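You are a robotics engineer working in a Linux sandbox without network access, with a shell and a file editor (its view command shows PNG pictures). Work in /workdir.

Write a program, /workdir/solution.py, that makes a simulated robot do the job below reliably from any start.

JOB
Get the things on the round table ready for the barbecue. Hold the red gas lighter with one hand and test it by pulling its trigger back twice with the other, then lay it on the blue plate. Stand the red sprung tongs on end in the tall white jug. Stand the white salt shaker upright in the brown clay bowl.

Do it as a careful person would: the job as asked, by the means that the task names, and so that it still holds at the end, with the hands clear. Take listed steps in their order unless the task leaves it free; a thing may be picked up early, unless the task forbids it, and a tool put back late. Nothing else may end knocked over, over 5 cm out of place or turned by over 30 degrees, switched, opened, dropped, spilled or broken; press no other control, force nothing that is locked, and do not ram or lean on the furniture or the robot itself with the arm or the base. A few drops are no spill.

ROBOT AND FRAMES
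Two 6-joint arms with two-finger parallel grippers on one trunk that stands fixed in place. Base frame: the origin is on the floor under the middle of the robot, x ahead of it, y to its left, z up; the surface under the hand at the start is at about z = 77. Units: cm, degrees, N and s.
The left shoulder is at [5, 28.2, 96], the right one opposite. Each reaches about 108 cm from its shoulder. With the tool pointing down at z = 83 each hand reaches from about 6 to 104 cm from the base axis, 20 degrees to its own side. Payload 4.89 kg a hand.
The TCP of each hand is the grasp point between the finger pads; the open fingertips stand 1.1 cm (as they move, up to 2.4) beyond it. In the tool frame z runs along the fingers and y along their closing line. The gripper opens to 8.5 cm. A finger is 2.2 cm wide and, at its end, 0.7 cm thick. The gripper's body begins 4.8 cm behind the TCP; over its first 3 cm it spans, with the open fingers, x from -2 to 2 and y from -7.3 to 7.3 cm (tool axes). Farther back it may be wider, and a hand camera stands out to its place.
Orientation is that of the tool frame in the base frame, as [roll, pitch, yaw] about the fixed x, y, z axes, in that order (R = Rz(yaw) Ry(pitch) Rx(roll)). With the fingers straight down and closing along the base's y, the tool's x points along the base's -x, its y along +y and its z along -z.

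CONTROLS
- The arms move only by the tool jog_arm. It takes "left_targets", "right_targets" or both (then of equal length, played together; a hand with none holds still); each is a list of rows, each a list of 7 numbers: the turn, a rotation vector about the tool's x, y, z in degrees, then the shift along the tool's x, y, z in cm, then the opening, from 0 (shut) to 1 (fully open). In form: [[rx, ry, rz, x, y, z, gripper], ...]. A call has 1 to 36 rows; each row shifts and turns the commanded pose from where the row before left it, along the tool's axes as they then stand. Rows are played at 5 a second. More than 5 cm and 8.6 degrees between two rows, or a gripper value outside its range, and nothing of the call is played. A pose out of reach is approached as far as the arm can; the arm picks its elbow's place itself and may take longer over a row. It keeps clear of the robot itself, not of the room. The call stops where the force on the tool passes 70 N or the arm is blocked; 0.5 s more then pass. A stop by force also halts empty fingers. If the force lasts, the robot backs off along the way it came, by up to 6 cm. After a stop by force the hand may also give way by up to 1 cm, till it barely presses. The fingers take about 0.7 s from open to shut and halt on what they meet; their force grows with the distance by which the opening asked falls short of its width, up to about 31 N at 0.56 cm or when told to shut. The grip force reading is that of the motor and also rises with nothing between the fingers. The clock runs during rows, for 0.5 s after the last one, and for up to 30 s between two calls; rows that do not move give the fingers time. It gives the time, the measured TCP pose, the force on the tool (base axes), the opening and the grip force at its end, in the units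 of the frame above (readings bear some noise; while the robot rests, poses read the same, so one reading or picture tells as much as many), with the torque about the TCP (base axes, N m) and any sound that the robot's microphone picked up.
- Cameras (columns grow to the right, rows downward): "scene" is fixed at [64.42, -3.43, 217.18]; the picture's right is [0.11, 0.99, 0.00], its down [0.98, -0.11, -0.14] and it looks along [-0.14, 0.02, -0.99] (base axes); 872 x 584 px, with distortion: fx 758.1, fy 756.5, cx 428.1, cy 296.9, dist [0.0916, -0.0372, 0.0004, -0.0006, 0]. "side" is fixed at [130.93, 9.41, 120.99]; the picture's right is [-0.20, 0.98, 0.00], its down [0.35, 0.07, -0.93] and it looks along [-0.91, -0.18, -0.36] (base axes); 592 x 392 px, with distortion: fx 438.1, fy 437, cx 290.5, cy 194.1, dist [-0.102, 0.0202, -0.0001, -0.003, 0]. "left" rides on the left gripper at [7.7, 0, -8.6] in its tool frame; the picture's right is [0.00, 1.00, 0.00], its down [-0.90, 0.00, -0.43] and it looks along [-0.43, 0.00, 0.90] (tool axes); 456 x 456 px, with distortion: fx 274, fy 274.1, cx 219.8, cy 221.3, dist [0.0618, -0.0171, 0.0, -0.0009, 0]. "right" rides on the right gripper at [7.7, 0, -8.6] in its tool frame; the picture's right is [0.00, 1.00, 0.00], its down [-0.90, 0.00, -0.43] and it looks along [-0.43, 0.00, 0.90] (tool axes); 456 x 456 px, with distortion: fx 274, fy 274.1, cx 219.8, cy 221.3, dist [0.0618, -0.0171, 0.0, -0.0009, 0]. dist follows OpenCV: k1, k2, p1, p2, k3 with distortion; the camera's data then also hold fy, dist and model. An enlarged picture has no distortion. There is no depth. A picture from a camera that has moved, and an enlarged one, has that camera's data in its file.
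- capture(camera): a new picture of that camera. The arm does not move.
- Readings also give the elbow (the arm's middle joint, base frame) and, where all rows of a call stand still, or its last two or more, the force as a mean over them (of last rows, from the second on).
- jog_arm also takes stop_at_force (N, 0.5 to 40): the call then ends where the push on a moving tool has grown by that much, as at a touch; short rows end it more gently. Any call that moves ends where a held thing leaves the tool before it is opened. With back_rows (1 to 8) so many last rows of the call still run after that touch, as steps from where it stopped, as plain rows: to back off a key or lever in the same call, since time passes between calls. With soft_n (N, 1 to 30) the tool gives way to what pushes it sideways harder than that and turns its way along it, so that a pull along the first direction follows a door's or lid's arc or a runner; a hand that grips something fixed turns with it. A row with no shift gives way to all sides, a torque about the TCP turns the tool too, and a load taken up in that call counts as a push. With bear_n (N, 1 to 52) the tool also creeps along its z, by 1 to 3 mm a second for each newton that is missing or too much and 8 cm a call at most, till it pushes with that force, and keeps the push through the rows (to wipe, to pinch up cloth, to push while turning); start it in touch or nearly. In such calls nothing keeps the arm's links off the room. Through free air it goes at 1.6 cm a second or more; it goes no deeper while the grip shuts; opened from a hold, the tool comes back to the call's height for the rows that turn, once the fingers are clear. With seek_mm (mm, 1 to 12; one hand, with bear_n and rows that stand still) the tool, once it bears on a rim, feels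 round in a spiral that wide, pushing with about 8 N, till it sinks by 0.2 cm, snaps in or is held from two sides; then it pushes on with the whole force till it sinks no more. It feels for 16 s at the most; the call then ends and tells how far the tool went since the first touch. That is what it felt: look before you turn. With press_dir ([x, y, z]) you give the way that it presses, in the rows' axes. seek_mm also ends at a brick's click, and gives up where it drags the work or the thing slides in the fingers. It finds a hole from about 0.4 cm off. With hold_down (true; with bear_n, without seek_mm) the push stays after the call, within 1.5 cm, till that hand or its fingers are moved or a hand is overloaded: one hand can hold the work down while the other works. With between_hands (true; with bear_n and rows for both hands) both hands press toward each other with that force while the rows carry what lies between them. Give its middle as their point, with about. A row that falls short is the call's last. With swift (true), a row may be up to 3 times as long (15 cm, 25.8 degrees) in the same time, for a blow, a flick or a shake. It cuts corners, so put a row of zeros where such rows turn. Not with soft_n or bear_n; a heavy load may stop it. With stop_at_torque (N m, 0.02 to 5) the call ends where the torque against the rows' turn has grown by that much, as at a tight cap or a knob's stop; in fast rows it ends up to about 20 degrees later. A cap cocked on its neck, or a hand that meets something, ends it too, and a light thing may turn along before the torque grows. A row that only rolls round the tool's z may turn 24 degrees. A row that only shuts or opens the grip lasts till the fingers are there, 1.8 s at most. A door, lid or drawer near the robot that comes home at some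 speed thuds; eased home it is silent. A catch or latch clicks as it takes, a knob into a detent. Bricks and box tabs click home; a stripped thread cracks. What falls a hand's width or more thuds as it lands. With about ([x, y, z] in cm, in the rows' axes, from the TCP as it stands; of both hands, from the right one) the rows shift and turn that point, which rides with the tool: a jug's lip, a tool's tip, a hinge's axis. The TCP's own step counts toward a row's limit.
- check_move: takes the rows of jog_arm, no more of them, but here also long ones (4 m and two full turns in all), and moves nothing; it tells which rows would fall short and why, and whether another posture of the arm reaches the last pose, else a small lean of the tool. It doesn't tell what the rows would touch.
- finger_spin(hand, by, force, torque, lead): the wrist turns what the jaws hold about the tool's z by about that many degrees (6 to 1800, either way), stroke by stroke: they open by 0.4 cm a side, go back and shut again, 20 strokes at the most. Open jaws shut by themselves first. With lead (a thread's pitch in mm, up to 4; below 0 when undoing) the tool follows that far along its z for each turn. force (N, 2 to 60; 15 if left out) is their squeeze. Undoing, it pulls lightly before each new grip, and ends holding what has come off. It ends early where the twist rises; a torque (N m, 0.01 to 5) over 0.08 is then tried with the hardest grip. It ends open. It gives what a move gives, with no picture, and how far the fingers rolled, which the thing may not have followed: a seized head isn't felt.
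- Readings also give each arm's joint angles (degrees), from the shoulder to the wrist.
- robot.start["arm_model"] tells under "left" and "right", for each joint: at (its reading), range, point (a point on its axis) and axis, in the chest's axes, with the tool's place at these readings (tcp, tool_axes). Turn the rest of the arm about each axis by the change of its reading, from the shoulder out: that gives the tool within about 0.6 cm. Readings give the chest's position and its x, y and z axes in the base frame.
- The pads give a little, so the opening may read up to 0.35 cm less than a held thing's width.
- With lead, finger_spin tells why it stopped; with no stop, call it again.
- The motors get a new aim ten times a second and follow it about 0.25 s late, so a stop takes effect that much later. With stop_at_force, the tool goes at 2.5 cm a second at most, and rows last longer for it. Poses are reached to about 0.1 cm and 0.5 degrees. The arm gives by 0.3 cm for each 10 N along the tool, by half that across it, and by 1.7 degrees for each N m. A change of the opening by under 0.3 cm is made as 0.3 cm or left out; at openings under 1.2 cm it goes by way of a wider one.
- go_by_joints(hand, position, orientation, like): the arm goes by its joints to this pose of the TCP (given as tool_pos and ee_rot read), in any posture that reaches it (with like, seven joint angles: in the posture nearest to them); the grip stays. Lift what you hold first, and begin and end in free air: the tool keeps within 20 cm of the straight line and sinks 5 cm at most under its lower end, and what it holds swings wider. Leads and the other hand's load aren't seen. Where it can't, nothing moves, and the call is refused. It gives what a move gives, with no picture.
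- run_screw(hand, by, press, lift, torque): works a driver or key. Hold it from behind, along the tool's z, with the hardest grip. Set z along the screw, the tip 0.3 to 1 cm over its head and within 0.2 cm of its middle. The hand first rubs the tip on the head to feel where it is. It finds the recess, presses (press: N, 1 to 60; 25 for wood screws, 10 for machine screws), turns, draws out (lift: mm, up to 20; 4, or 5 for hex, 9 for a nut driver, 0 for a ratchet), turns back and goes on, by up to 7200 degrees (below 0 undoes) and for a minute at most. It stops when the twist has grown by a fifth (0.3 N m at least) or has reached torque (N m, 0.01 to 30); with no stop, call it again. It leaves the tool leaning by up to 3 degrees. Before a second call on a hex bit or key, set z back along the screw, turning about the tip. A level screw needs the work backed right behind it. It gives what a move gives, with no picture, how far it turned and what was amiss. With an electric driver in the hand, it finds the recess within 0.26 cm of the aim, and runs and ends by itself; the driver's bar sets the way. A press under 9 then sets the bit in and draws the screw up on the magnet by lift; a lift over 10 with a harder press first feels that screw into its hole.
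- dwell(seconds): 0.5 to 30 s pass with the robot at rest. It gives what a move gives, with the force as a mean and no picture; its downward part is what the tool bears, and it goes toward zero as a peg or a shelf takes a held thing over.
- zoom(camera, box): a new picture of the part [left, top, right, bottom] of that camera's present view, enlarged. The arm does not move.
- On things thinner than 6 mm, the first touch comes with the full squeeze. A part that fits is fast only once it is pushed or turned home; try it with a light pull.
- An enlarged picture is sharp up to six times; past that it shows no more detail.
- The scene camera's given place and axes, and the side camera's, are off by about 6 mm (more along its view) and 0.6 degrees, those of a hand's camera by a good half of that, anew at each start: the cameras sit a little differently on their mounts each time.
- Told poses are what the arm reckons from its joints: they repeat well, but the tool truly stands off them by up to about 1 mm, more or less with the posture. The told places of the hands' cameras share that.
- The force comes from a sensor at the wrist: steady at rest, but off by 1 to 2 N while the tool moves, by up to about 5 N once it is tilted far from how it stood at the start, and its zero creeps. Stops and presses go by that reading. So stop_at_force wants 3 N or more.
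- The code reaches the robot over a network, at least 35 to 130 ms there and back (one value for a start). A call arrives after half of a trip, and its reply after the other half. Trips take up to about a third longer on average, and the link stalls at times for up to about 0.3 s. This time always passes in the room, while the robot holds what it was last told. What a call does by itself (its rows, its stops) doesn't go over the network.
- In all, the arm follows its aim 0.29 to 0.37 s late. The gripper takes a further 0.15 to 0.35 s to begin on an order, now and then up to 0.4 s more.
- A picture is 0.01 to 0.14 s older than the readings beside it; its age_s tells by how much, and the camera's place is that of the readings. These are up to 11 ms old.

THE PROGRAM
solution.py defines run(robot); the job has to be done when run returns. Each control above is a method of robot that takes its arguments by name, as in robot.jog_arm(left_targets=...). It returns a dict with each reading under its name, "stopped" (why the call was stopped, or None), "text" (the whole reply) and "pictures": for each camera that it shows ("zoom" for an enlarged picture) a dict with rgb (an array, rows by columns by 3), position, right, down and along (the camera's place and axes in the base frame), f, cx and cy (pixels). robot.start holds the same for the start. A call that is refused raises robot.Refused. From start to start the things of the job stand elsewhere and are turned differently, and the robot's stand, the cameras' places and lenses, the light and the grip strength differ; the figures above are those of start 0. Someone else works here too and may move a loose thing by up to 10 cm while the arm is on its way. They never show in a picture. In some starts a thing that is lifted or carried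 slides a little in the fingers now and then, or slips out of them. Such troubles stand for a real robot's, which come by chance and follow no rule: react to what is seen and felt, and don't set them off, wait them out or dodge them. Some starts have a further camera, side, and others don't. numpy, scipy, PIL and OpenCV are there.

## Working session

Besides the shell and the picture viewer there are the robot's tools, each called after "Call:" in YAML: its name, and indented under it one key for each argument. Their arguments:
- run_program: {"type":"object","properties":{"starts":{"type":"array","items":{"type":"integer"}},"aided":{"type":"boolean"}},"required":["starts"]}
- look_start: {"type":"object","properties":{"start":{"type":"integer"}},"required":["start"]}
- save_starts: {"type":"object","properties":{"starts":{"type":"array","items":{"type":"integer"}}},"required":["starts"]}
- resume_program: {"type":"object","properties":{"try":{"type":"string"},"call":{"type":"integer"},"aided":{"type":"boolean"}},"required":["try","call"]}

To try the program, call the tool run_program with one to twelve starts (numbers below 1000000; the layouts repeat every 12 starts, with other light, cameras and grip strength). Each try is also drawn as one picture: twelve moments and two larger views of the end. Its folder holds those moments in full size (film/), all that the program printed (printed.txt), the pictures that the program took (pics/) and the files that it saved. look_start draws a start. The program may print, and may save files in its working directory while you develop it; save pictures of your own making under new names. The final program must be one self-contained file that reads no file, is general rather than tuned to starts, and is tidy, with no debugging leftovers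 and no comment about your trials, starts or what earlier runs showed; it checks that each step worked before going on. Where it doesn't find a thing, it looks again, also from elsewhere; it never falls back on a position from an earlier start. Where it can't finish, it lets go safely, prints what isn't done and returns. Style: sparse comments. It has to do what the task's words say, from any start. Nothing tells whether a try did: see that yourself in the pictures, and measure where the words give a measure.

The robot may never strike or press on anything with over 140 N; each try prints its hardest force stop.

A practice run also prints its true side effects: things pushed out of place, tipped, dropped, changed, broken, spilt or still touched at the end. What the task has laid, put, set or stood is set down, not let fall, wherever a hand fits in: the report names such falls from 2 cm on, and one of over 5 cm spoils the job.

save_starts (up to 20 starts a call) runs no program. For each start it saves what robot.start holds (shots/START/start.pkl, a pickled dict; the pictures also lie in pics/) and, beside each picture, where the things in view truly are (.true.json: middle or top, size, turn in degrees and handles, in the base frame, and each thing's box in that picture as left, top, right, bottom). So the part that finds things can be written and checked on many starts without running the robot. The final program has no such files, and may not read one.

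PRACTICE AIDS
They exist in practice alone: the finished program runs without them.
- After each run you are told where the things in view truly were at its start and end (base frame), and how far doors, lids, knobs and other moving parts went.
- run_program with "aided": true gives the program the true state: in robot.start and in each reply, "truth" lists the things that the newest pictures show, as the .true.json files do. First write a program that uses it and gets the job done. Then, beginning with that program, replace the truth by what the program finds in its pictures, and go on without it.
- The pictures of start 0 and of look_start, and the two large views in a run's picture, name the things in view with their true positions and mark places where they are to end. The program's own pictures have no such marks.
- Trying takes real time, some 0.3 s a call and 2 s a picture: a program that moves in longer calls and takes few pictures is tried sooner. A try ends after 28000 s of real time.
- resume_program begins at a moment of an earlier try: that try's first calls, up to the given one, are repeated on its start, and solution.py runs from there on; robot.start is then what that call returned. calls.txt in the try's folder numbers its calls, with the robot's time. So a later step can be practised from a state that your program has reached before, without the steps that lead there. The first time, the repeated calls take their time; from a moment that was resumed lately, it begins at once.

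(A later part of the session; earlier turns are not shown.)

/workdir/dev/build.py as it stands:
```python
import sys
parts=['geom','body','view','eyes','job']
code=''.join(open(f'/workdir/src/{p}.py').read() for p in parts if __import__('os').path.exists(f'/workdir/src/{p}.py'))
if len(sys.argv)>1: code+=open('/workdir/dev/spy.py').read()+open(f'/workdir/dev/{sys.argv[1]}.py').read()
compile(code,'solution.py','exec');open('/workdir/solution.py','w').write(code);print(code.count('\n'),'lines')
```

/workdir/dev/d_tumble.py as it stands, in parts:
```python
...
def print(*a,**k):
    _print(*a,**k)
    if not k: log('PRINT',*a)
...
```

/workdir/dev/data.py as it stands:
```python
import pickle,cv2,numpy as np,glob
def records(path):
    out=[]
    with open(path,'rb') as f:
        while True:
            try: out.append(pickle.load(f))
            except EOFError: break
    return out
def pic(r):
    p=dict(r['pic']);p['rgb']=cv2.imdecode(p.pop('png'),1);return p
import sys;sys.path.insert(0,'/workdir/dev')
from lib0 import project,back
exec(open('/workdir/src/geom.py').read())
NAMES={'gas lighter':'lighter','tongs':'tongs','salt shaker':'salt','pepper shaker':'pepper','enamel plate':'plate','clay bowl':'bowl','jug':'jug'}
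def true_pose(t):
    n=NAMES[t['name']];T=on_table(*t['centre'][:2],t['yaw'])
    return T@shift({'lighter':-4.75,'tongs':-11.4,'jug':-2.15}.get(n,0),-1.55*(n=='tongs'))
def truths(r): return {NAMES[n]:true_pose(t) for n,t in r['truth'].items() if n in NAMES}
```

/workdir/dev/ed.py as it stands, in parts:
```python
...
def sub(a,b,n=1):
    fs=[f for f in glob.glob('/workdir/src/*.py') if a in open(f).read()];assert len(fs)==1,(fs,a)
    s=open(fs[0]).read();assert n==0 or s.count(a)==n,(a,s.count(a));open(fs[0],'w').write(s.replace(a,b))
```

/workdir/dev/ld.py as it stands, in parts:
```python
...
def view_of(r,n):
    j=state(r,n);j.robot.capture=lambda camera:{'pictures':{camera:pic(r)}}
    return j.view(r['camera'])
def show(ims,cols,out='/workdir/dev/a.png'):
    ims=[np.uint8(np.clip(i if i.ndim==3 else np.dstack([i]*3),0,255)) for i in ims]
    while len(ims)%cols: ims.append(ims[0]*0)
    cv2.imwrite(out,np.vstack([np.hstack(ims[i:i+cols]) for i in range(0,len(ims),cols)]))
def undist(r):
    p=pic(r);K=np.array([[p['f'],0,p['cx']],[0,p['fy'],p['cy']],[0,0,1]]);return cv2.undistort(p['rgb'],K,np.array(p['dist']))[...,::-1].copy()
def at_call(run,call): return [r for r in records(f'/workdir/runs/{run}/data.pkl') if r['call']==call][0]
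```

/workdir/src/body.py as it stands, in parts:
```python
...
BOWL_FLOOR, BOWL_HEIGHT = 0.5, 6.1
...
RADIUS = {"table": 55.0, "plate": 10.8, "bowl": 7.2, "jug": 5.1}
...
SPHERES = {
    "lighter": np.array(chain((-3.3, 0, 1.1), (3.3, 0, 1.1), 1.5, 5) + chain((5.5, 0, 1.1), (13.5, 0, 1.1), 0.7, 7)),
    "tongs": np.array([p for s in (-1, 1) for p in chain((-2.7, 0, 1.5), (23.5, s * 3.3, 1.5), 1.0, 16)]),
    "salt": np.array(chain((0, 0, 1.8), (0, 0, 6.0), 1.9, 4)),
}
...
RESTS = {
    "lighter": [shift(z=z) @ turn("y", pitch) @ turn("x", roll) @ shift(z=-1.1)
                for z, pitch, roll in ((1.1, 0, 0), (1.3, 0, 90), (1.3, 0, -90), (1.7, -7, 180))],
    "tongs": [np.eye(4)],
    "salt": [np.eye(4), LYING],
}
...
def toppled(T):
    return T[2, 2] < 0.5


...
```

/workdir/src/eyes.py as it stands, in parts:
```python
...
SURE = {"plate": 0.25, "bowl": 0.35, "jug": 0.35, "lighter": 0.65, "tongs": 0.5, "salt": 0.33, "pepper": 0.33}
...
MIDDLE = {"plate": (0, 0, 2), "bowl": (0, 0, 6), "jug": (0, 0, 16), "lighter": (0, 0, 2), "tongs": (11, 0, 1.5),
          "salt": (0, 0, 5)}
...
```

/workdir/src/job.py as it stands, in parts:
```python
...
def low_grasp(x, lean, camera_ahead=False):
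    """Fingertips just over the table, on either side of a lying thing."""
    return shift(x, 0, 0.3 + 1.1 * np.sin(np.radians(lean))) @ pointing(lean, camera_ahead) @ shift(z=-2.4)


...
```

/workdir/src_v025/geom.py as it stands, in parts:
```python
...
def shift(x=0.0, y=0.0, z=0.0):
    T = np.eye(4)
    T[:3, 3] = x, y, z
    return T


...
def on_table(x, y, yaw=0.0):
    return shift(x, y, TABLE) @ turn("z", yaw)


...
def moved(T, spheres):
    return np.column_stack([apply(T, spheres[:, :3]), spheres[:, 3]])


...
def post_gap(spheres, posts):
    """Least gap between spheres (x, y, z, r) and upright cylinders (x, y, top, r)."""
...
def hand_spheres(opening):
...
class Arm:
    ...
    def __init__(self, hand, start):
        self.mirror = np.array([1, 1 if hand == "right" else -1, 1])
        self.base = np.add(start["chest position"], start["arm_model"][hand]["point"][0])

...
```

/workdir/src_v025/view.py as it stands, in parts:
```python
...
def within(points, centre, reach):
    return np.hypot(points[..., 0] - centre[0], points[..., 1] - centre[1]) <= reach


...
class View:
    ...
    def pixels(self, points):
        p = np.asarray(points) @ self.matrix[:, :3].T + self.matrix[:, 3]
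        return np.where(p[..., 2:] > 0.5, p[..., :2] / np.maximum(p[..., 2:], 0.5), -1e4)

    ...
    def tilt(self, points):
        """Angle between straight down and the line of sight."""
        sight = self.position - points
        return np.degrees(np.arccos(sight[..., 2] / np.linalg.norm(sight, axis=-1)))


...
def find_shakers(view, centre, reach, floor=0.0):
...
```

```bash
cd /workdir; sed 's/np.float64//g; s/array//g' runs/027_start54/log.txt | grep -v "^   held" | cut -c1-170 | head -120; echo ------; grep -n "MOVED\|PRINT" runs/027_start62/log.txt | cut -c1-200; echo -----; grep -n "MOVED\|PRINT" runs/027_start61/log.txt | cut -c1-200
```

```text
locate ['bowl'] (([0., 0., 1.]), ([76. , -5.7, 77. ])) call 21 t 57.7 cpu 0.3
plan ['salt'] ('left', 40, 'ahead') call 21 t 57.7 cpu 0.4
locate ['salt', 'left'] (([0., 0., 1.]), ([106.9,  14.5,  77. ])) call 24 t 67.0 cpu 0.4
plan ['salt'] ('left', 40, 'ahead') call 24 t 67.0 cpu 0.4
still_there ['left', 'salt'] (True, 'salt -0.2 -0.0') call 27 t 75.2 cpu 0.1
still_there ['left', 'salt'] (True, 'salt -0.1 -0.0') call 29 t 76.5 cpu 0.1
   ** MOVED salt shaker [98.5, 16.6, 85.0] 80.0 -> [89.1, 14.2, 78.9] -125.0 90 call 35 jog_arm
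   ** MOVED sachet box [89.0, 28.0, 79.7] 20.0 -> [88.8, 28.3, 79.7] 20.0 0 call 35 jog_arm
DROP salt
   ** MOVED salt shaker [89.1, 14.2, 78.9] -125.0 -> [86.5, 10.5, 78.9] 55.0 90 call 36 jog_arm
pick ['salt'] SETBACK the salt slipped out of the left hand call 38
PRINT Setback: the salt slipped out of the left hand.
regroup []  call 42 t 99.7 cpu 0.1
locate ['bowl'] (([0., 0., 1.]), ([76. , -5.9, 77. ])) call 44 t 103.3 cpu 0.2
locate ['salt'] (([-0.8,  0.6,  0. ]), ([89.8,  8.2, 78.9])) call 48 t 118.2 cpu 10.0
plan ['salt'] ('left', 50, 'behind') call 48 t 118.2 cpu 0.7
   ** MOVED salt shaker [86.4, 10.4, 78.9] 55.0 -> [79.1, 12.7, 78.9] 105.0 90 call 50 jog_arm
   ** MOVED salt shaker [79.1, 12.7, 78.9] 105.0 -> [78.5, 13.6, 78.9] 105.0 90 call 51 capture
still_there ['left', 'salt'] (np.False_, 'salt -8.1 -9.5') call 51 t 128.1 cpu 0.2
pick ['salt'] SETBACK lost sight of the salt on the way there call 51
PRINT Setback: lost sight of the salt on the way there.
   ** MOVED salt shaker [78.5, 13.6, 78.9] 105.0 -> [74.6, 15.0, 78.9] -71.0 90 call 52 jog_arm
regroup []  call 55 t 137.0 cpu 0.1
locate ['bowl'] (([0., 0., 1.]), ([76. , -5.7, 77. ])) call 57 t 140.4 cpu 0.2
locate ['salt'] (([-0.9, -0.3,  0. ]), ([78.4, 16. , 78.9])) call 62 t 151.8 cpu 3.5
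plan ['salt'] ('left', 90, 'ahead') call 62 t 151.8 cpu 0.6
still_there ['left', 'salt'] (True, 'salt -0.0 3.9') call 65 t 159.1 cpu 0.2
still_there ['left', 'salt'] (True, 'salt 0.1 3.9') call 67 t 160.5 cpu 0.2
pick ['salt']  call 71 t 167.9 cpu 4.5
   seat [-inf -inf] None
place ['left'] SETBACK the left hand can't reach the bowl with this grasp call 71
PRINT Setback: the left hand can't reach the bowl with this grasp.
   seat [-0.36  2.5 ] [ 12.  44.  81. 125.  90.  42.]
   stopped: stopped in row 15 (left hand): the force on the tool changed by as muc call 76
   stopped: stopped in row 3 (left hand): the force on the tool changed by as much call 77
lower ['left'] (np.True_, (0.0), [-0.5, -0.1, 1.0]) call 77 t 180.8 cpu 0.0
release ['left']  call 81 t 187.0 cpu 0.0
put_aside ['left']  call 81 t 187.0 cpu 0.5
regroup []  call 83 t 191.3 cpu 0.6
locate ['bowl'] (([0., 0., 1.]), ([76. , -5.9, 77. ])) call 85 t 195.0 cpu 0.2
locate ['salt'] (([-0.9, -0.5,  0. ]), ([77.5, 15.6, 78.9])) call 92 t 209.0 cpu 5.5
plan ['salt'] ('left', 90, 'behind') call 92 t 209.0 cpu 0.6
still_there ['left', 'salt'] (True, 'salt 0.1 3.7') call 95 t 215.0 cpu 0.1
still_there ['left', 'salt'] (True, 'salt 0.2 3.8') call 97 t 216.3 cpu 0.2
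pick ['salt']  call 101 t 224.6 cpu 6.5
   seat [-inf -inf] None
place ['left'] SETBACK the left hand can't reach the bowl with this grasp call 101
PRINT Setback: the left hand can't reach the bowl with this grasp.
   seat [-0.32  2.5 ] [  12.   44.   80.  125.   90. -138.]
   stopped: stopped in row 16 (left hand): the force on the tool changed by as muc call 105
   stopped: stopped in row 3 (left hand): the force on the tool changed by as much call 106
lower ['left'] (np.True_, (0.0), [-0.2, -0.5, 0.9]) call 106 t 236.4 cpu 0.0
release ['left']  call 110 t 242.3 cpu 0.0
put_aside ['left']  call 110 t 242.3 cpu 0.8
regroup []  call 112 t 248.2 cpu 0.8
locate ['bowl'] (([0., 0., 1.]), ([76. , -5.9, 77. ])) call 114 t 251.8 cpu 0.2
locate ['salt'] (([-0.9, -0.5,  0. ]), ([77.6, 15.7, 78.9])) call 119 t 262.6 cpu 4.4
plan ['salt'] ('right', 90, 'ahead') call 119 t 262.6 cpu 1.0
still_there ['right', 'salt'] (True, 'salt 0.1 4.0') call 123 t 273.5 cpu 0.2
still_there ['right', 'salt'] (True, 'salt 0.1 3.9') call 125 t 274.9 cpu 0.1
pick ['salt']  call 129 t 282.6 cpu 5.8
   seat [-inf -inf] None
place ['right'] SETBACK the right hand can't reach the bowl with this grasp call 129
PRINT Setback: the right hand can't reach the bowl with this grasp.
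   seat [-0.32  2.5 ] [ 31.  65.  40. 105.  90.   1.]
   stopped: stopped in row 17 (right hand): the force on the tool changed by as mu call 134
   stopped: stopped in row 4 (right hand): the force on the tool changed by as muc call 135
lower ['right'] (np.True_, (0.03), [0.0, -0.4, 0.9]) call 135 t 295.5 cpu 0.0
release ['right']  call 139 t 301.4 cpu 0.0
put_aside ['right']  call 139 t 301.4 cpu 0.7
regroup []  call 141 t 306.7 cpu 0.7
locate ['bowl'] (([0., 0., 1.]), ([76. , -5.9, 77. ])) call 143 t 310.1 cpu 0.2
locate ['salt'] (([-0.8, -0.5,  0. ]), ([77.3, 16. , 78.9])) call 148 t 320.1 cpu 3.9
plan ['salt'] ('left', 90, 'ahead') call 148 t 320.1 cpu 1.1
still_there ['left', 'salt'] (True, 'salt -0.1 3.8') call 151 t 328.0 cpu 0.2
still_there ['left', 'salt'] (True, 'salt -0.1 3.8') call 153 t 329.4 cpu 0.2
pick ['salt']  call 157 t 337.8 cpu 5.5
   seat [-inf -inf] None
place ['left'] SETBACK the left hand can't reach the bowl with this grasp call 157
PRINT Setback: the left hand can't reach the bowl with this grasp.
   seat [-0.32  2.5 ] [ 12.  44.  81. 125.  90.  42.]
   stopped: stopped in row 16 (left hand): the force on the tool changed by as muc call 161
   stopped: stopped in row 3 (left hand): the force on the tool changed by as much call 162
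lower ['left'] (np.True_, (0.01), [-0.7, -0.5, 0.8]) call 162 t 349.7 cpu 0.0
release ['left']  call 166 t 355.8 cpu 0.0
put_aside ['left']  call 166 t 355.8 cpu 0.8
regroup []  call 168 t 360.1 cpu 0.9
locate ['bowl'] (([0., 0., 1.]), ([76. , -5.9, 77. ])) call 170 t 363.5 cpu 0.2
locate ['salt'] (([-0.8, -0.5,  0. ]), ([77.5, 15.9, 78.9])) call 175 t 373.3 cpu 3.3
plan ['salt'] ('left', 90, 'behind') call 175 t 373.3 cpu 0.8
still_there ['left', 'salt'] (True, 'salt 0.1 3.7') call 178 t 380.5 cpu 0.2
still_there ['left', 'salt'] (True, 'salt 0.0 3.8') call 180 t 381.9 cpu 0.1
pick ['salt']  call 184 t 390.2 cpu 4.5
   seat [-inf -inf] None
place ['left'] SETBACK the left hand can't reach the bowl with this grasp call 184
PRINT Setback: the left hand can't reach the bowl with this grasp.
   seat [-0.32  2.5 ] [  12.   45.   80.  125.   90. -138.]
   stopped: stopped in row 15 (left hand): the force on the tool changed by as muc call 189
   stopped: stopped in row 3 (left hand): the force on the tool changed by as much call 190
lower ['left'] (np.True_, (-0.01), [-1.0, 0.1, 1.3]) call 190 t 402.9 cpu 0.0
   ** MOVED salt shaker [74.1, 14.0, 78.9] -60.0 -> [74.4, 13.4, 78.9] -60.0 90 call 191 jog_arm
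release ['left']  call 194 t 408.8 cpu 0.0
put_aside ['left']  call 194 t 408.8 cpu 0.5
regroup []  call 196 t 414.6 cpu 0.6
locate ['bowl'] (([0., 0., 1.]), ([76. , -5.9, 77. ])) call 198 t 418.1 cpu 0.2
locate ['salt'] (([-0.9, -0.5,  0. ]), ([77.9, 15.2, 78.9])) call 201 t 424.8 cpu 2.3
plan ['salt'] ('right', 90, 'ahead') call 201 t 424.8 cpu 1.0
still_there ['right', 'salt'] (True, 'salt 0.1 4.0') call 205 t 436.6 cpu 0.2
still_there ['right', 'salt'] (True, 'salt 0.1 3.8') call 207 t 438.0 cpu 0.1
pick ['salt']  call 211 t 446.0 cpu 3.8
   seat [-inf -inf] None
place ['right'] SETBACK the right hand can't reach the bowl with this grasp call 211
PRINT Setback: the right hand can't reach the bowl with this grasp.
   seat [-0.32  2.5 ] [ 31.  65.  40. 105.  90.   1.]
   stopped: stopped in row 16 (right hand): the force on the tool changed by as mu call 216
   stopped: stopped in row 4 (right hand): the force on the tool changed by as muc call 217
lower ['right'] (np.True_, (-0.02), [0.0, 0.0, 0.8]) call 217 t 458.8 cpu 0.0
   ** MOVED salt shaker [74.0, 14.1, 78.9] -60.0 -> [73.7, 14.6, 78.9] -60.0 90 call 218 jog_arm
release ['right']  call 221 t 464.8 cpu 0.0
put_aside ['right']  call 221 t 464.8 cpu 0.7
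------
9:   ** MOVED jug [69.7, 25.7, 85.0] -151.0 -> [67.9, 24.7, 85.0] -152.0 0 call 34 jog_arm
10:   ** MOVED salt shaker [94.9, 6.5, 86.7] -40.0 -> [96.8, 0.8, 78.9] 11.0 90 call 35 jog_arm
12:   ** MOVED jug [67.9, 24.6, 85.0] -152.0 -> [65.9, 25.1, 85.0] -152.0 0 call 36 jog_arm
15:PRINT Setback: the salt slipped out of the left hand.
26:PRINT Setback: the left hand can't reach the bowl with this grasp.
36:   ** MOVED salt shaker [60.1, -7.0, 78.9] 0.0 -> [60.5, -7.0, 78.9] 0.0 90 call 65 jog_arm
64:PRINT [True] 0
-----
9:   ** MOVED salt shaker [93.2, -15.2, 85.1] 130.0 -> [93.1, -23.4, 78.9] 176.0 90 call 34 jog_arm
13:PRINT Setback: the salt slipped out of the right hand.
21:PRINT Setback: lost sight of the salt on the way there.
28:PRINT Setback: lost sight of the salt on the way there.
56:PRINT Setback: the salt isn't seen in place.
61:PRINT [True] 0
```

```bash
cd /workdir; sed 's/np.float64//g; s/array//g' runs/027_start61/log.txt | grep -v "^   held" | cut -c1-170 | sed -n 9,62p; cat dev/tumble.py; sed 's/np.float64//g; s/array//g' runs/027_start62/log.txt | grep -v "^   held" | cut -c1-170 | sed -n 1,16p
```

```text
pick ['salt'] SETBACK the salt slipped out of the right hand call 37
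PRINT Setback: the salt slipped out of the right hand.
regroup []  call 41 t 89.5 cpu 0.1
locate ['bowl'] (([0., 0., 1.]), ([81.2, -6.5, 77. ])) call 43 t 93.0 cpu 0.2
locate ['salt'] (([-0., -1.,  0.]), ([ 93.4, -19.7,  78.9])) call 47 t 108.9 cpu 10.5
plan ['salt'] ('right', 40, 'behind') call 47 t 108.9 cpu 0.4
still_there ['right', 'salt'] (True, 'salt 0.1 -4.0') call 50 t 116.1 cpu 0.2
still_there ['right', 'salt'] (np.False_, 'salt 0.1 -4.0') call 52 t 117.5 cpu 0.2
pick ['salt'] SETBACK lost sight of the salt on the way there call 52
PRINT Setback: lost sight of the salt on the way there.
regroup []  call 56 t 125.6 cpu 0.1
locate ['bowl'] (([0., 0., 1.]), ([81.2, -6.5, 77. ])) call 58 t 129.1 cpu 0.2
locate ['salt'] (([-0.1, -1. ,  0. ]), ([ 93.8, -19.8,  78.9])) call 86 t 198.9 cpu 31.9
plan ['salt'] ('right', 40, 'behind') call 86 t 198.9 cpu 0.3
still_there ['right', 'salt'] (np.False_, 'salt -0.4 -3.7') call 89 t 206.8 cpu 0.2
pick ['salt'] SETBACK lost sight of the salt on the way there call 89
PRINT Setback: lost sight of the salt on the way there.
regroup []  call 93 t 215.0 cpu 0.1
locate ['bowl'] (([0., 0., 1.]), ([81.2, -6.5, 77. ])) call 95 t 218.3 cpu 0.2
locate ['salt'] (([-0., -1.,  0.]), ([ 93.4, -19.7,  78.9])) call 105 t 243.9 cpu 14.0
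plan ['salt'] ('right', 40, 'behind') call 105 t 243.9 cpu 0.3
still_there ['right', 'salt'] (True, 'salt 0.1 -4.0') call 108 t 251.5 cpu 0.2
still_there ['right', 'salt'] (np.True_, 'salt 0.1 -4.0') call 110 t 252.8 cpu 0.2
pick ['salt']  call 114 t 260.9 cpu 14.7
   seat [1.   1.37] [ 27.  63.  45. 102. 130.  99.]
vessel_stays ['bowl'] (True, 'bowl 0.1 -0.1') call 117 t 268.5 cpu 0.0
lined_up ['right'] True call 117 t 268.5 cpu 0.3
   stopped: stopped in row 13 (right hand): the force on the tool changed by as mu call 120
   stopped: stopped in row 3 (right hand): the force on the tool changed by as muc call 121
lower ['right'] (np.True_, (0.44), [-1.2, 1.1, 3.1]) call 121 t 278.4 cpu 0.0
vessel_stays ['bowl'] (True, 'bowl 0.1 -0.1') call 122 t 278.4 cpu 0.0
release ['right']  call 126 t 284.6 cpu 0.0
place ['right']  call 126 t 284.6 cpu 0.6
vessel_stays ['bowl'] (True, 'bowl 0.1 -0.1') call 129 t 291.1 cpu 0.1
vessel_stays ['bowl'] (True, 'bowl 0.1 -0.1') call 131 t 294.2 cpu 0.1
vessel_stays ['bowl'] (True, 'bowl 0.1 -0.1') call 133 t 298.0 cpu 0.0
in_place ['salt'] False call 133 t 298.0 cpu 0.9
PRINT Setback: the salt isn't seen in place.
regroup []  call 136 t 304.3 cpu 0.1
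locate ['bowl'] (([0., 0., 1.]), ([81.2, -6.5, 77. ])) call 138 t 307.7 cpu 0.2
vessel_stays ['bowl'] (True, 'bowl 0.1 -0.1') call 140 t 308.8 cpu 0.1
in_place ['salt'] True call 140 t 308.8 cpu 0.2
PRINT [True] 0
regroup []  call 143 t 314.2 cpu 0.1
_trace(Job,'inspect',lambda s,a,r:(s.things[a[0]][:3,2].round(2),s.things[a[0]][:3,3].round(1),round(heading(s.things[a[0]])),{k:v for k,v in [t for n,t in s.robot.truth.items() if _NAMES.get(n)==a[0]][0].items() if k in('centre','yaw','tilt','foot_top_z')}))
_trace(Job,'locate',lambda s,a,r:(s.things[a[0]][:3,2].round(1),s.things[a[0]][:3,3].round(1)))
_rng=np.random.default_rng();_dropped=set()
_lift=Job.lift
def _lift2(s,hand,height):
    name=s.loads[hand][0] if hand in s.loads else None
    if name and name not in _dropped:
        _dropped.add(name);O=s.held(hand);g=s.loads[hand][1]
        if name=='salt':
            T=shift(z=4)@s.pose(hand);s.slide(hand,s.within_reach(hand,T))
            T=s.pose(hand);s.play(hand,straight(T,s.within_reach(hand,shift(-3,0,0)@T@turn('y',_rng.choice([-1,1])*5)@turn('x',_rng.choice([-1,1])*28))))
        else:
            s.slide(hand,shift(z=7)@s.pose(hand));s.play(hand,straight(s.pose(hand),s.held(hand)@turn('x',_rng.choice([-1,1])*_rng.uniform(50,62))@g))
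        _l=s.loads.pop(hand);s.grip(hand,8.5);log('DROP',name);s.play(hand,straight(s.pose(hand),s.pose(hand)@shift(z=-5)));s.grip(hand,0);s.loads[hand]=_l;s.grip(hand,0)
    return _lift(s,hand,height)
Job.lift=_lift2
def run(robot):
    job=Job(robot);job.persist(job.survey)
    print([job.persist(job.bring,name) for name in ('lighter','salt')],job.pulls())
    job.regroup(last=True)
locate ['bowl'] (([0., 0., 1.]), ([ 90.6, -13.1,  77. ])) call 21 t 59.9 cpu 0.3
plan ['salt'] ('left', 30, 'behind') call 21 t 59.9 cpu 1.2
locate ['salt', 'left'] (([0., 0., 1.]), ([96.8,  5.8, 77. ])) call 24 t 69.6 cpu 0.4
plan ['salt'] ('left', 30, 'behind') call 24 t 69.6 cpu 1.2
still_there ['left', 'salt'] (True, 'salt 0.2 -0.2') call 27 t 74.3 cpu 0.1
still_there ['left', 'salt'] (True, 'salt 0.4 -0.2') call 29 t 75.6 cpu 0.1
   ** MOVED jug [69.7, 25.7, 85.0] -151.0 -> [67.9, 24.7, 85.0] -152.0 0 call 34 jog_arm
   ** MOVED salt shaker [94.9, 6.5, 86.7] -40.0 -> [96.8, 0.8, 78.9] 11.0 90 call 35 jog_arm
DROP salt
   ** MOVED jug [67.9, 24.6, 85.0] -152.0 -> [65.9, 25.1, 85.0] -152.0 0 call 36 jog_arm
pick ['salt'] SETBACK the salt slipped out of the left hand call 38
PRINT Setback: the salt slipped out of the left hand.
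regroup []  call 42 t 96.7 cpu 0.0
locate ['bowl'] (([0., 0., 1.]), ([ 90.6, -13.1,  77. ])) call 45 t 101.1 cpu 0.2
locate ['salt'] (([ 0.2, -1. ,  0. ]), ([96. ,  4.4, 78.9])) call 50 t 117.5 cpu 9.7
plan ['salt'] ('left', 130, 'ahead') call 50 t 117.5 cpu 0.1
```

```bash
cd /workdir; cat dev/ld.py dev/spy.py dev/mc.py dev/ed.py
```

```text
import sys;sys.path.insert(0,'/workdir/dev')
from data import *
for f in ('body','view','eyes','job'): exec(open(f'/workdir/src/{f}.py').read())
np.set_printoptions(linewidth=200,suppress=True,precision=2)
class Fake:
    Refused=RuntimeError
    def __init__(s,n): s.start=pickle.load(open(f'/workdir/shots/{n if n<20 else n%12}/start.pkl','rb'))
_j={}
def state(r,n):
    if n not in _j: _j[n]=Job(Fake(n))
    j=_j[n];j.now=r['now'];j.loads=dict(r['loads']);j.things=dict(r['things']);j.mounts=dict(r['mounts']);j.clutter=r['clutter'];j.table=r['table'];return j
def view_of(r,n):
    j=state(r,n);j.robot.capture=lambda camera:{'pictures':{camera:pic(r)}}
    return j.view(r['camera'])
def show(ims,cols,out='/workdir/dev/a.png'):
    ims=[np.uint8(np.clip(i if i.ndim==3 else np.dstack([i]*3),0,255)) for i in ims]
    while len(ims)%cols: ims.append(ims[0]*0)
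    cv2.imwrite(out,np.vstack([np.hstack(ims[i:i+cols]) for i in range(0,len(ims),cols)]))
def undist(r):
    p=pic(r);K=np.array([[p['f'],0,p['cx']],[0,p['fy'],p['cy']],[0,0,1]]);return cv2.undistort(p['rgb'],K,np.array(p['dist']))[...,::-1].copy()
def at_call(run,call): return [r for r in records(f'/workdir/runs/{run}/data.pkl') if r['call']==call][0]


import pickle as _pk, time as _tm
_NAMES={'gas lighter':'lighter','tongs':'tongs','salt shaker':'salt','pepper shaker':'pepper','enamel plate':'plate','clay bowl':'bowl','jug':'jug'}
_logf=open('log.txt','w')
def log(*a):
    print(*[np.round(x,2) if isinstance(x,(np.ndarray,float,np.floating)) else x for x in a],file=_logf,flush=True)
def _true_pose(t):
    n=_NAMES[t['name']];T=on_table(*t['centre'][:2],t['yaw'])
    return T@shift({'lighter':-4.75,'tongs':-11.4,'jug':-2.15}.get(n,0),-1.55*(n=='tongs'))
class Spy:
    def __init__(s,robot):
        s.r=robot;s.start=robot.start;s.Refused=robot.Refused;s.truth={};s.n=0;s.body=None;s.note(robot.start,'start')
    def note(s,r,what):
        for t in r.get('truth') or []:
            if 'centre' in t:
                n=t['name'];old=s.truth.get(n)
                held={l[0]:(h,l[1]) for h,l in s.body.loads.items()} if s.body else {}
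                if old and _NAMES.get(n) not in held and n not in('lighter trigger','tea sachet') and np.linalg.norm(np.subtract(old['centre'],t['centre']))>0.3:
                    log('   ** MOVED',n,old['centre'],old['yaw'],'->',t['centre'],t['yaw'],t['tilt'],'call',s.n,what)
                s.truth[n]=t
                if _NAMES.get(n) in held and 'left_tool_pos' in r:
                    h,g=held[_NAMES[n]]
                    T=shift(*r[h+'_tool_pos']);T[:3,:3]=Rotation.from_euler('xyz',r[h+'_ee_rot'],degrees=True).as_matrix();O=T@inverse(g)
                    log('   held',n,apply(inverse(O),t['centre']),'tilt',t['tilt'],'believed',np.degrees(np.arccos(np.clip(O[2,2],-1,1))).round(),'z',t['foot_top_z'],'open',r[h+'_opening'],r[h+'_gripper_force'],'t',r['time_s'],'call',s.n)
        if r.get('heard'): log('   heard',r['heard'],'call',s.n,s.truth.get('lighter trigger',{}).get('now'))
        for l in (r.get('text') or '').split('\n'):
            if 'out of reach' in l: log('   SHORT',l[-150:],r.get('left_joint angles'),r.get('right_joint angles'),'call',s.n)
        if r.get('stopped'): log('   stopped:',r['stopped'][:70],'call',s.n)
    def __getattr__(s,k):
        f=getattr(s.r,k)
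        def g(**kw):
            r=f(**kw);s.n+=1;s.note(r,k)
            if k in('capture','zoom'):
                c=dict(list(r['pictures'].values())[0]);c['png']=cv2.imencode('.png',c.pop('rgb'))[1]
                b=s.body;rec=dict(kind=k,camera=kw['camera'],pic=c,truth={n:dict(t) for n,t in s.truth.items()},seen=[t['name'] for t in r.get('truth') or []],call=s.n,
                    now={a:v for a,v in b.now.items() if a not in('pictures','truth','text')},loads=dict(b.loads),things=dict(b.things),mounts=dict(b.mounts),clutter=b.clutter,table=b.table)
                with open('data.pkl','ab') as fh: _pk.dump(rec,fh)
            return r
        return g
    def errors(s,names=None):
        o=[]
        for n,t in s.truth.items():
            m=_NAMES.get(n)
            if m and (names is None or m in names):
                if m not in s.body.things: o.append(f'{m} MISSING');continue
                D=inverse(_true_pose(t))@s.body.things[m];o.append(f'{m} {D[0,3]:.1f} {D[1,3]:.1f}'+(f' {heading(D):.0f}' if m in('lighter','tongs','jug') else ''))
        return ' | '.join(o)
def _trace(cls,name,after=None):
    f=getattr(cls,name)
    def g(self,*a,**k):
        args=[x for x in a if isinstance(x,(str,int,float))];t0=_tm.process_time()
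        try: r=f(self,*a,**k)
        except Setback as e: log(name,args,'SETBACK',e,'call',self.robot.n);raise
        log(name,args,after(self,a,r) if after else '','call',self.robot.n,'t',self.now['time_s'],'cpu',round(_tm.process_time()-t0,1));return r
    setattr(cls,name,g)
exec(open('/workdir/dev/ld.py').read())
import time,io,contextlib
LAY={}
for n in range(12):
    R=records(f'/workdir/runs/014_start{n}/data.pkl' if n>1 else f'/workdir/runs/011_start{n}/data.pkl');r=[x for x in R if x['things']][0];LAY[n]=(r['things'],r['clutter'],r['table'])
class Kin:
    Refused=RuntimeError
    def __init__(s,n):
        s.start={k:v for k,v in Fake(n).start.items() if k!='pictures'};s.now=dict(s.start);s.job=None;s.rows=0
    def jog_arm(s,**kw):
        j=s.job;hand='left' if 'left_targets' in kw else 'right';T=j.pose(hand);now=dict(s.now,stopped=None,heard='click' if kw.get('back_rows') else None)
        for row in kw[hand+'_targets']:
            D=shift(*row[3:6]);D[:3,:3]=Rotation.from_rotvec(row[:3],degrees=True).as_matrix();N=T@D;q=j.arms[hand].joints(N);s.rows+=1
            if q is not None and Arm.slack(q)>-1: T=N
        now[hand+'_tool_pos']=T[:3,3];now[hand+'_ee_rot']=Rotation.from_matrix(T[:3,:3]).as_euler('xyz',degrees=True);now[hand+'_joint angles']=np.insert(j.arms[hand].joints(T),2,0)
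        o=row[6]*8.5
        if o==0:
            if hand in j.loads: o=width_in(*j.loads[hand])
            elif not j.loads and T[2,3]<TABLE+8 and j.current in j.things: o=width_in(j.current,inverse(j.things[j.current])@T)
        now[hand+'_opening']=o;s.now=now;return now
class Sim(Job):
    def view(s,c): return None
    def spot(s,v,name,c,r): return 1,s.things.get(name,s.last.get(name)).copy()
    def still_there(s,h,n): return True
    def refit(s,*a): return True
    def inspect(s,n): pass
    def pick(s,n): s.current=n;return Job.pick(s,n)
    def put_aside(s,h): Job.put_aside(s,h);print('(aside)')
    def lower(s,hand,goal): s.slide(hand,goal);return True
    def locate(s,name,hand=None):
        s.last=dict(s.things);Job.locate(s,name,hand)
    def in_place(s,name):
        vessel=VESSEL[name]
        if name=='tongs': s.things.pop(name,None);s.things['standing tongs']=s.things[vessel]
        hand=s.nearest_hands(vessel)[0];s.make_room(hand)
        return any(True for _ in s.views_of(hand,apply(s.things[vessel],MIDDLE[vessel]),25,38,3,skip=[name,vessel,'standing tongs']))
def layout(seed):
    rng=np.random.default_rng(seed);n=seed%12;things,clutter,table=LAY[n];things={k:T.copy() for k,T in things.items()};note=[]
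    for name in rng.choice(['lighter','tongs','salt','plate','bowl','jug'],2,replace=False):
        for _ in range(50):
            a=rng.uniform(0,360);d=rng.uniform(4,10);spin=rng.uniform(-180,180) if rng.random()<.3 else rng.uniform(-20,20)
            m=shift(*apply(things[name],MIDDLE[name]))
            T=shift(d*np.cos(np.radians(a)),d*np.sin(np.radians(a)))@m@turn('z',0 if name=='salt' else spin)@inverse(m)@things[name]
            me=posts_of(name,T);oth=np.vstack([clutter]+[posts_of(k,P) for k,P in things.items() if k!=name])
            gap=(np.hypot(me[:,None,0]-oth[:,0],me[:,None,1]-oth[:,1])-me[:,None,3]-oth[:,3]).min()
            inside=any(within(me,things[k][:3,3],RADIUS[k]).any() for k in('plate','bowl','jug') if k!=name)
            if gap>2 and not inside and within(me,table,54).all() and not(name=='salt' and min(np.hypot(T[0,3]-6,T[1,3]-y) for y in(42,-42))>107): things[name]=T;note.append(str(name));break
    return n,things,clutter,table,note
def clear(name,T,things,clutter,table,need):
    me=posts_of(name,T);oth=np.vstack([clutter]+[posts_of(k,P) for k,P in things.items() if k!=name])
    gap=(np.hypot(me[:,None,0]-oth[:,0],me[:,None,1]-oth[:,1])-me[:,None,3]-oth[:,3]).min()
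    return gap>need and not any(within(me,things[k][:3,3],RADIUS[k]).any() for k in('plate','bowl','jug') if k!=name) and within(me,table,55).all()
def tumbled(seed,name):
    rng=np.random.default_rng(seed);n=seed%12;things,clutter,table=LAY[n];things={k:T.copy() for k,T in things.items()}
    while True:
        p=things[name][:2,3]+rng.normal(0,7 if name=='salt' else 4,2)-(5*(name=="salt"),0);k=rng.integers(1,len(RESTS[name]))
        T=on_table(*p,rng.uniform(0,360) if name=='salt' else heading(things[name])+rng.normal(0,30))@RESTS[name][k]
        if clear(name,T,things,clutter,table,-1.0): break
    things[name]=T;return n,things,clutter,table,[int(k),p.round().tolist(),round(min(np.hypot(p[0]-6,p[1]-y) for y in(42,-42)))]
def one(seed,mode=None):
    n,things,clutter,table,note=layout(seed) if mode is None else tumbled(seed,mode);k=Kin(n);j=Sim(k);k.job=j;j.current=None;j.last={}
    for h in HANDS: j.park(h)
    j.things,j.clutter,j.table=things,clutter,table;res=[];buf=io.StringIO();t=time.time()
    if mode=='salt': things.pop('tongs');things['standing tongs']=things['jug'];things['lighter']=things['plate']@SEATS['lighter'][0]
    with contextlib.redirect_stdout(buf):
        for name in VESSEL if mode is None else [mode]:
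            if name=='tongs': j.persist(j.clear_ahead)
            res.append(j.persist(j.bring,name) and (name!='lighter' or j.pulls()==2))
        j.regroup()
    return j,f"{seed} lay {n} {note} {'OK' if all(res) else 'FAIL '+str(res)} rows {k.rows} cpu {time.time()-t:.0f} "+buf.getvalue().replace('\n',' ').replace('Setback: ','')
if __name__=='__main__':
    for seed in range(int(sys.argv[1]),int(sys.argv[2])):
        try: print(one(seed,*sys.argv[3:])[1],flush=True)
        except Exception as e:
            import traceback;print(seed,'CRASH',traceback.format_exc()[-600:],flush=True)
import glob
def sub(a,b,n=1):
    fs=[f for f in glob.glob('/workdir/src/*.py') if a in open(f).read()];assert len(fs)==1,(fs,a)
    s=open(fs[0]).read();assert n==0 or s.count(a)==n,(a,s.count(a));open(fs[0],'w').write(s.replace(a,b))
```

```bash
cd /workdir; cat > dev/t2.py <<'E'
exec(open('/workdir/dev/ld.py').read())
ims=[]
for c in (129,131,133,140):
    r=at_call('027_start61',c);v=view_of(r,61);m=r['things']['bowl'][:3,3]
    f=sorted(find_shakers(v,m,3,BOWL_FLOOR),key=lambda f:-f[0])[:2]
    print(c,[(round(float(a),2),T[:3,3].round(1),k) for a,T,k in f],r['truth']['salt shaker']['centre'],r['truth']['salt shaker']['tilt'],v.tilt(m))
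    uv=v.pixels(m+(0,0,4)).astype(int);im=undist(r);im=cv2.getRectSubPix(im,(150,150),tuple(map(float,uv)));ims.append(cv2.resize(im,None,fx=2,fy=2))
show(ims,4)
E
python3 dev/t2.py
```

```text
129 [(0.29, array([81.2, -6.8, 77.5]), 'salt'), (0.04, array([79.9, -7.6, 77.5]), 'pepper')] [81.2, -6.6, 81.3] 0 21.583513781808172
131 [(0.31, array([81. , -6.6, 77.5]), 'salt'), (0.01, array([79.7, -6. , 77.5]), 'pepper')] [81.2, -6.6, 81.3] 0 21.812254401062514
133 [(0.18, array([81. , -6.4, 77.5]), 'salt'), (0.09, array([81.1, -7.9, 77.5]), 'salt')] [81.2, -6.6, 81.3] 0 21.438694546270362
140 [(0.41, array([81.2, -6.7, 77.5]), 'salt'), (0.04, array([79.9, -7.4, 77.5]), 'pepper')] [81.2, -6.6, 81.3] 0 21.63760535794822
```

View /workdir/dev/a.png

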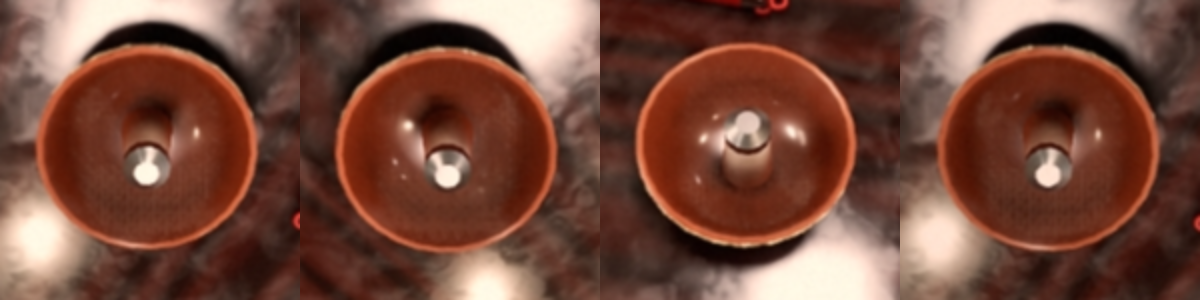

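```bash
cd /workdir; cat > dev/t3.py <<'E'
exec(open('/workdir/dev/ld.py').read())
import glob,os
pos,neg=[],[]
for d in sorted(glob.glob('runs/02[0-7]_start*')):
    if not os.path.exists(d+'/data.pkl'): continue
    n=int(d.split('start')[1])
    for r in records(d+'/data.pkl'):
        if r['camera']=='scene' or 'bowl' not in r['things'] or 'salt shaker' not in r['truth'] or r['loads']: continue
        m=r['things']['bowl'][:3,3];p=r['pic']
        s=np.subtract(m+(0,0,6),p['position']);dist=np.linalg.norm(s)
        if dist>62 or s@p['along']/dist<0.97: continue
        v=view_of(r,n);sc=max(f[0] for f in find_shakers(v,m,3,BOWL_FLOOR))
        t=r['truth']['salt shaker'];inb=np.hypot(*(np.array(t['centre'][:2])-m[:2]))<4
        (pos if inb and t['tilt']<10 else neg).append((round(float(sc),2),d[5:],r['call']))
print(len(pos),sorted(pos)[:12]);print(len(neg),sorted(neg)[-8:])
E
time python3 dev/t3.py
```

```text
45 [(0.18, '027_start61', 133), (0.29, '027_start61', 129), (0.31, '025_start55', 239), (0.31, '027_start61', 131), (0.33, '025_start55', 204), (0.34, '025_start55', 226), (0.36, '025_start55', 241), (0.37, '025_start55', 228), (0.38, '025_start55', 202), (0.39, '025_start55', 215), (0.41, '027_start61', 140), (0.42, '025_start55', 210)]
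87 [(0.07, '027_start51', 124), (0.08, '022_start46', 374), (0.08, '022_start46', 414), (0.09, '022_start46', 354), (0.12, '027_start58', 43), (0.17, '027_start58', 58), (0.19, '027_start57', 20), (0.66, '025_start51', 159)]
real	0m14.401s
user	0m14.285s
sys	0m0.802s
```

```bash
cd /workdir; cat > dev/t4.py <<'E'
import sys;sys.path.insert(0,'dev')
from ed import sub
sub("done = any(score > SURE[name] for score, _, _ in find_shakers","done = any(score > SURE_IN_BOWL for score, _, _ in find_shakers")
sub("SURE_LYING = 0.7\n","SURE_LYING, SURE_IN_BOWL = 0.7, 0.26\n")
sub('''        """Free places, those in reach of both hands first."""
        posts, seats = np.vstack([self.posts([name]), self.clutter]), []
        for x, y, yaw, rest in itertools.product(range(32, 90, 7), range(-49, 50, 7), range(0, 360, 30), RESTS[name]):
            seat = on_table(x, y, yaw) @ shift(-MIDDLE[name][0]) @ rest
            shape = moved(seat, SPHERES[name])
            if within(shape, self.table, RADIUS["table"] - 5).all() and post_gap(shape, posts) > 4:
                seats.append((np.hypot(x - 55, y) / 30 + 2 * toppled(rest), seat))
''','''        """Free places, those in reach of both hands first; what stays toppled needs room for a low grasp from behind."""
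        posts, seats = np.vstack([self.posts([name]), self.clutter]), []
        low_hand = moved(low_grasp(0, 55), hand_spheres(6.5))
        for x, y, yaw, rest in itertools.product(range(32, 90, 7), range(-49, 50, 7), range(-180, 180, 30), RESTS[name]):
            place = on_table(x, y, yaw) @ shift(-MIDDLE[name][0])
            shape = moved(place @ rest, SPHERES[name])
            if within(shape, self.table, RADIUS["table"] - 5).all() and post_gap(shape, posts) > 4:
                cost = np.hypot(x - 55, y) / 30
                if toppled(rest):
                    cost += 2 + abs(yaw) / 45 + 3 * (post_gap(moved(place, low_hand), posts) < 2)
                seats.append((cost, place @ rest))
''')
E
python3 dev/t4.py; (python3 dev/mc.py 0 40 salt > /tmp/a.txt & python3 dev/mc.py 40 80 salt > /tmp/b.txt; wait); cat /tmp/a.txt /tmp/b.txt | grep -c OK;  cat /tmp/a.txt /tmp/b.txt | grep -v OK | cut -c1-220;  cat /tmp/a.txt /tmp/b.txt | grep OK | grep -c aside; cat /tmp/a.txt /tmp/b.txt | grep OK | grep "aside.*aside" | cut -c1-250
```

```text
62
3 lay 3 [1, [111.0, 39.0], 105] FAIL [False] rows 240 cpu 2 neither hand can get at the salt. neither hand can get at the salt. neither hand can get at the salt. neither hand can get at the salt. neither hand can get at 
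9 lay 9 [1, [103.0, 12.0], 102] FAIL [False] rows 403 cpu 1 neither hand can get at the salt. neither hand can get at the salt. neither hand can get at the salt. neither hand can get at the salt. neither hand can get at 
19 lay 7 [1, [96.0, -4.0], 98] FAIL [False] rows 226 cpu 2 neither hand can get at the salt. neither hand can get at the salt. neither hand can get at the salt. neither hand can get at the salt. neither hand can get at t
21 lay 9 [1, [101.0, 15.0], 99] FAIL [False] rows 403 cpu 1 neither hand can get at the salt. neither hand can get at the salt. neither hand can get at the salt. neither hand can get at the salt. neither hand can get at 
27 lay 3 [1, [105.0, 63.0], 101] FAIL [False] rows 240 cpu 2 neither hand can get at the salt. neither hand can get at the salt. neither hand can get at the salt. neither hand can get at the salt. neither hand can get at
30 lay 6 [1, [112.0, 20.0], 109] FAIL [False] rows 242 cpu 2 neither hand can get at the salt. neither hand can get at the salt. neither hand can get at the salt. neither hand can get at the salt. neither hand can get at
32 lay 8 [1, [107.0, 0.0], 109] FAIL [False] rows 242 cpu 2 neither hand can get at the salt. neither hand can get at the salt. neither hand can get at the salt. neither hand can get at the salt. neither hand can get at 
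33 lay 9 [1, [101.0, 0.0], 104] FAIL [False] rows 403 cpu 1 neither hand can get at the salt. neither hand can get at the salt. neither hand can get at the salt. neither hand can get at the salt. neither hand can get at 
35 lay 11 [1, [87.0, 1.0], 91] FAIL [False] rows 242 cpu 2 neither hand can get at the salt. neither hand can get at the salt. neither hand can get at the salt. neither hand can get at the salt. neither hand can get at t
38 lay 2 [1, [102.0, 7.0], 102] FAIL [False] rows 258 cpu 2 neither hand can get at the salt. neither hand can get at the salt. neither hand can get at the salt. neither hand can get at the salt. neither hand can get at 
42 lay 6 [1, [108.0, 1.0], 110] FAIL [False] rows 242 cpu 2 neither hand can get at the salt. neither hand can get at the salt. neither hand can get at the salt. neither hand can get at the salt. neither hand can get at 
43 lay 7 [1, [100.0, -7.0], 101] FAIL [False] rows 226 cpu 2 neither hand can get at the salt. neither hand can get at the salt. neither hand can get at the salt. neither hand can get at the salt. neither hand can get at
44 lay 8 [1, [110.0, -4.0], 111] FAIL [False] rows 242 cpu 2 neither hand can get at the salt. neither hand can get at the salt. neither hand can get at the salt. neither hand can get at the salt. neither hand can get at
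45 lay 9 [1, [104.0, 3.0], 106] FAIL [False] rows 403 cpu 2 neither hand can get at the salt. neither hand can get at the salt. neither hand can get at the salt. neither hand can get at the salt. neither hand can get at 
57 lay 9 [1, [101.0, 8.0], 101] FAIL [False] rows 403 cpu 2 neither hand can get at the salt. neither hand can get at the salt. neither hand can get at the salt. neither hand can get at the salt. neither hand can get at 
68 lay 8 [1, [113.0, 1.0], 115] FAIL [False] rows 242 cpu 1 neither hand can get at the salt. neither hand can get at the salt. neither hand can get at the salt. neither hand can get at the salt. neither hand can get at 
69 lay 9 [1, [104.0, 7.0], 104] FAIL [False] rows 403 cpu 1 neither hand can get at the salt. neither hand can get at the salt. neither hand can get at the salt. neither hand can get at the salt. neither hand can get at 
70 lay 10 [1, [106.0, -65.0], 102] FAIL [False] rows 241 cpu 1 neither hand can get at the salt. neither hand can get at the salt. neither hand can get at the salt. neither hand can get at the salt. neither hand can get 
36
78 lay 6 [1, [97.0, 17.0], 94] OK rows 438 cpu 4 the left hand can't reach the bowl with this grasp. (aside) the left hand can't reach the bowl with this grasp. (aside) 
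```

```bash
cd /workdir; python3 dev/build.py d_job; cp -r src src_v028
```

```text
1517 lines
```

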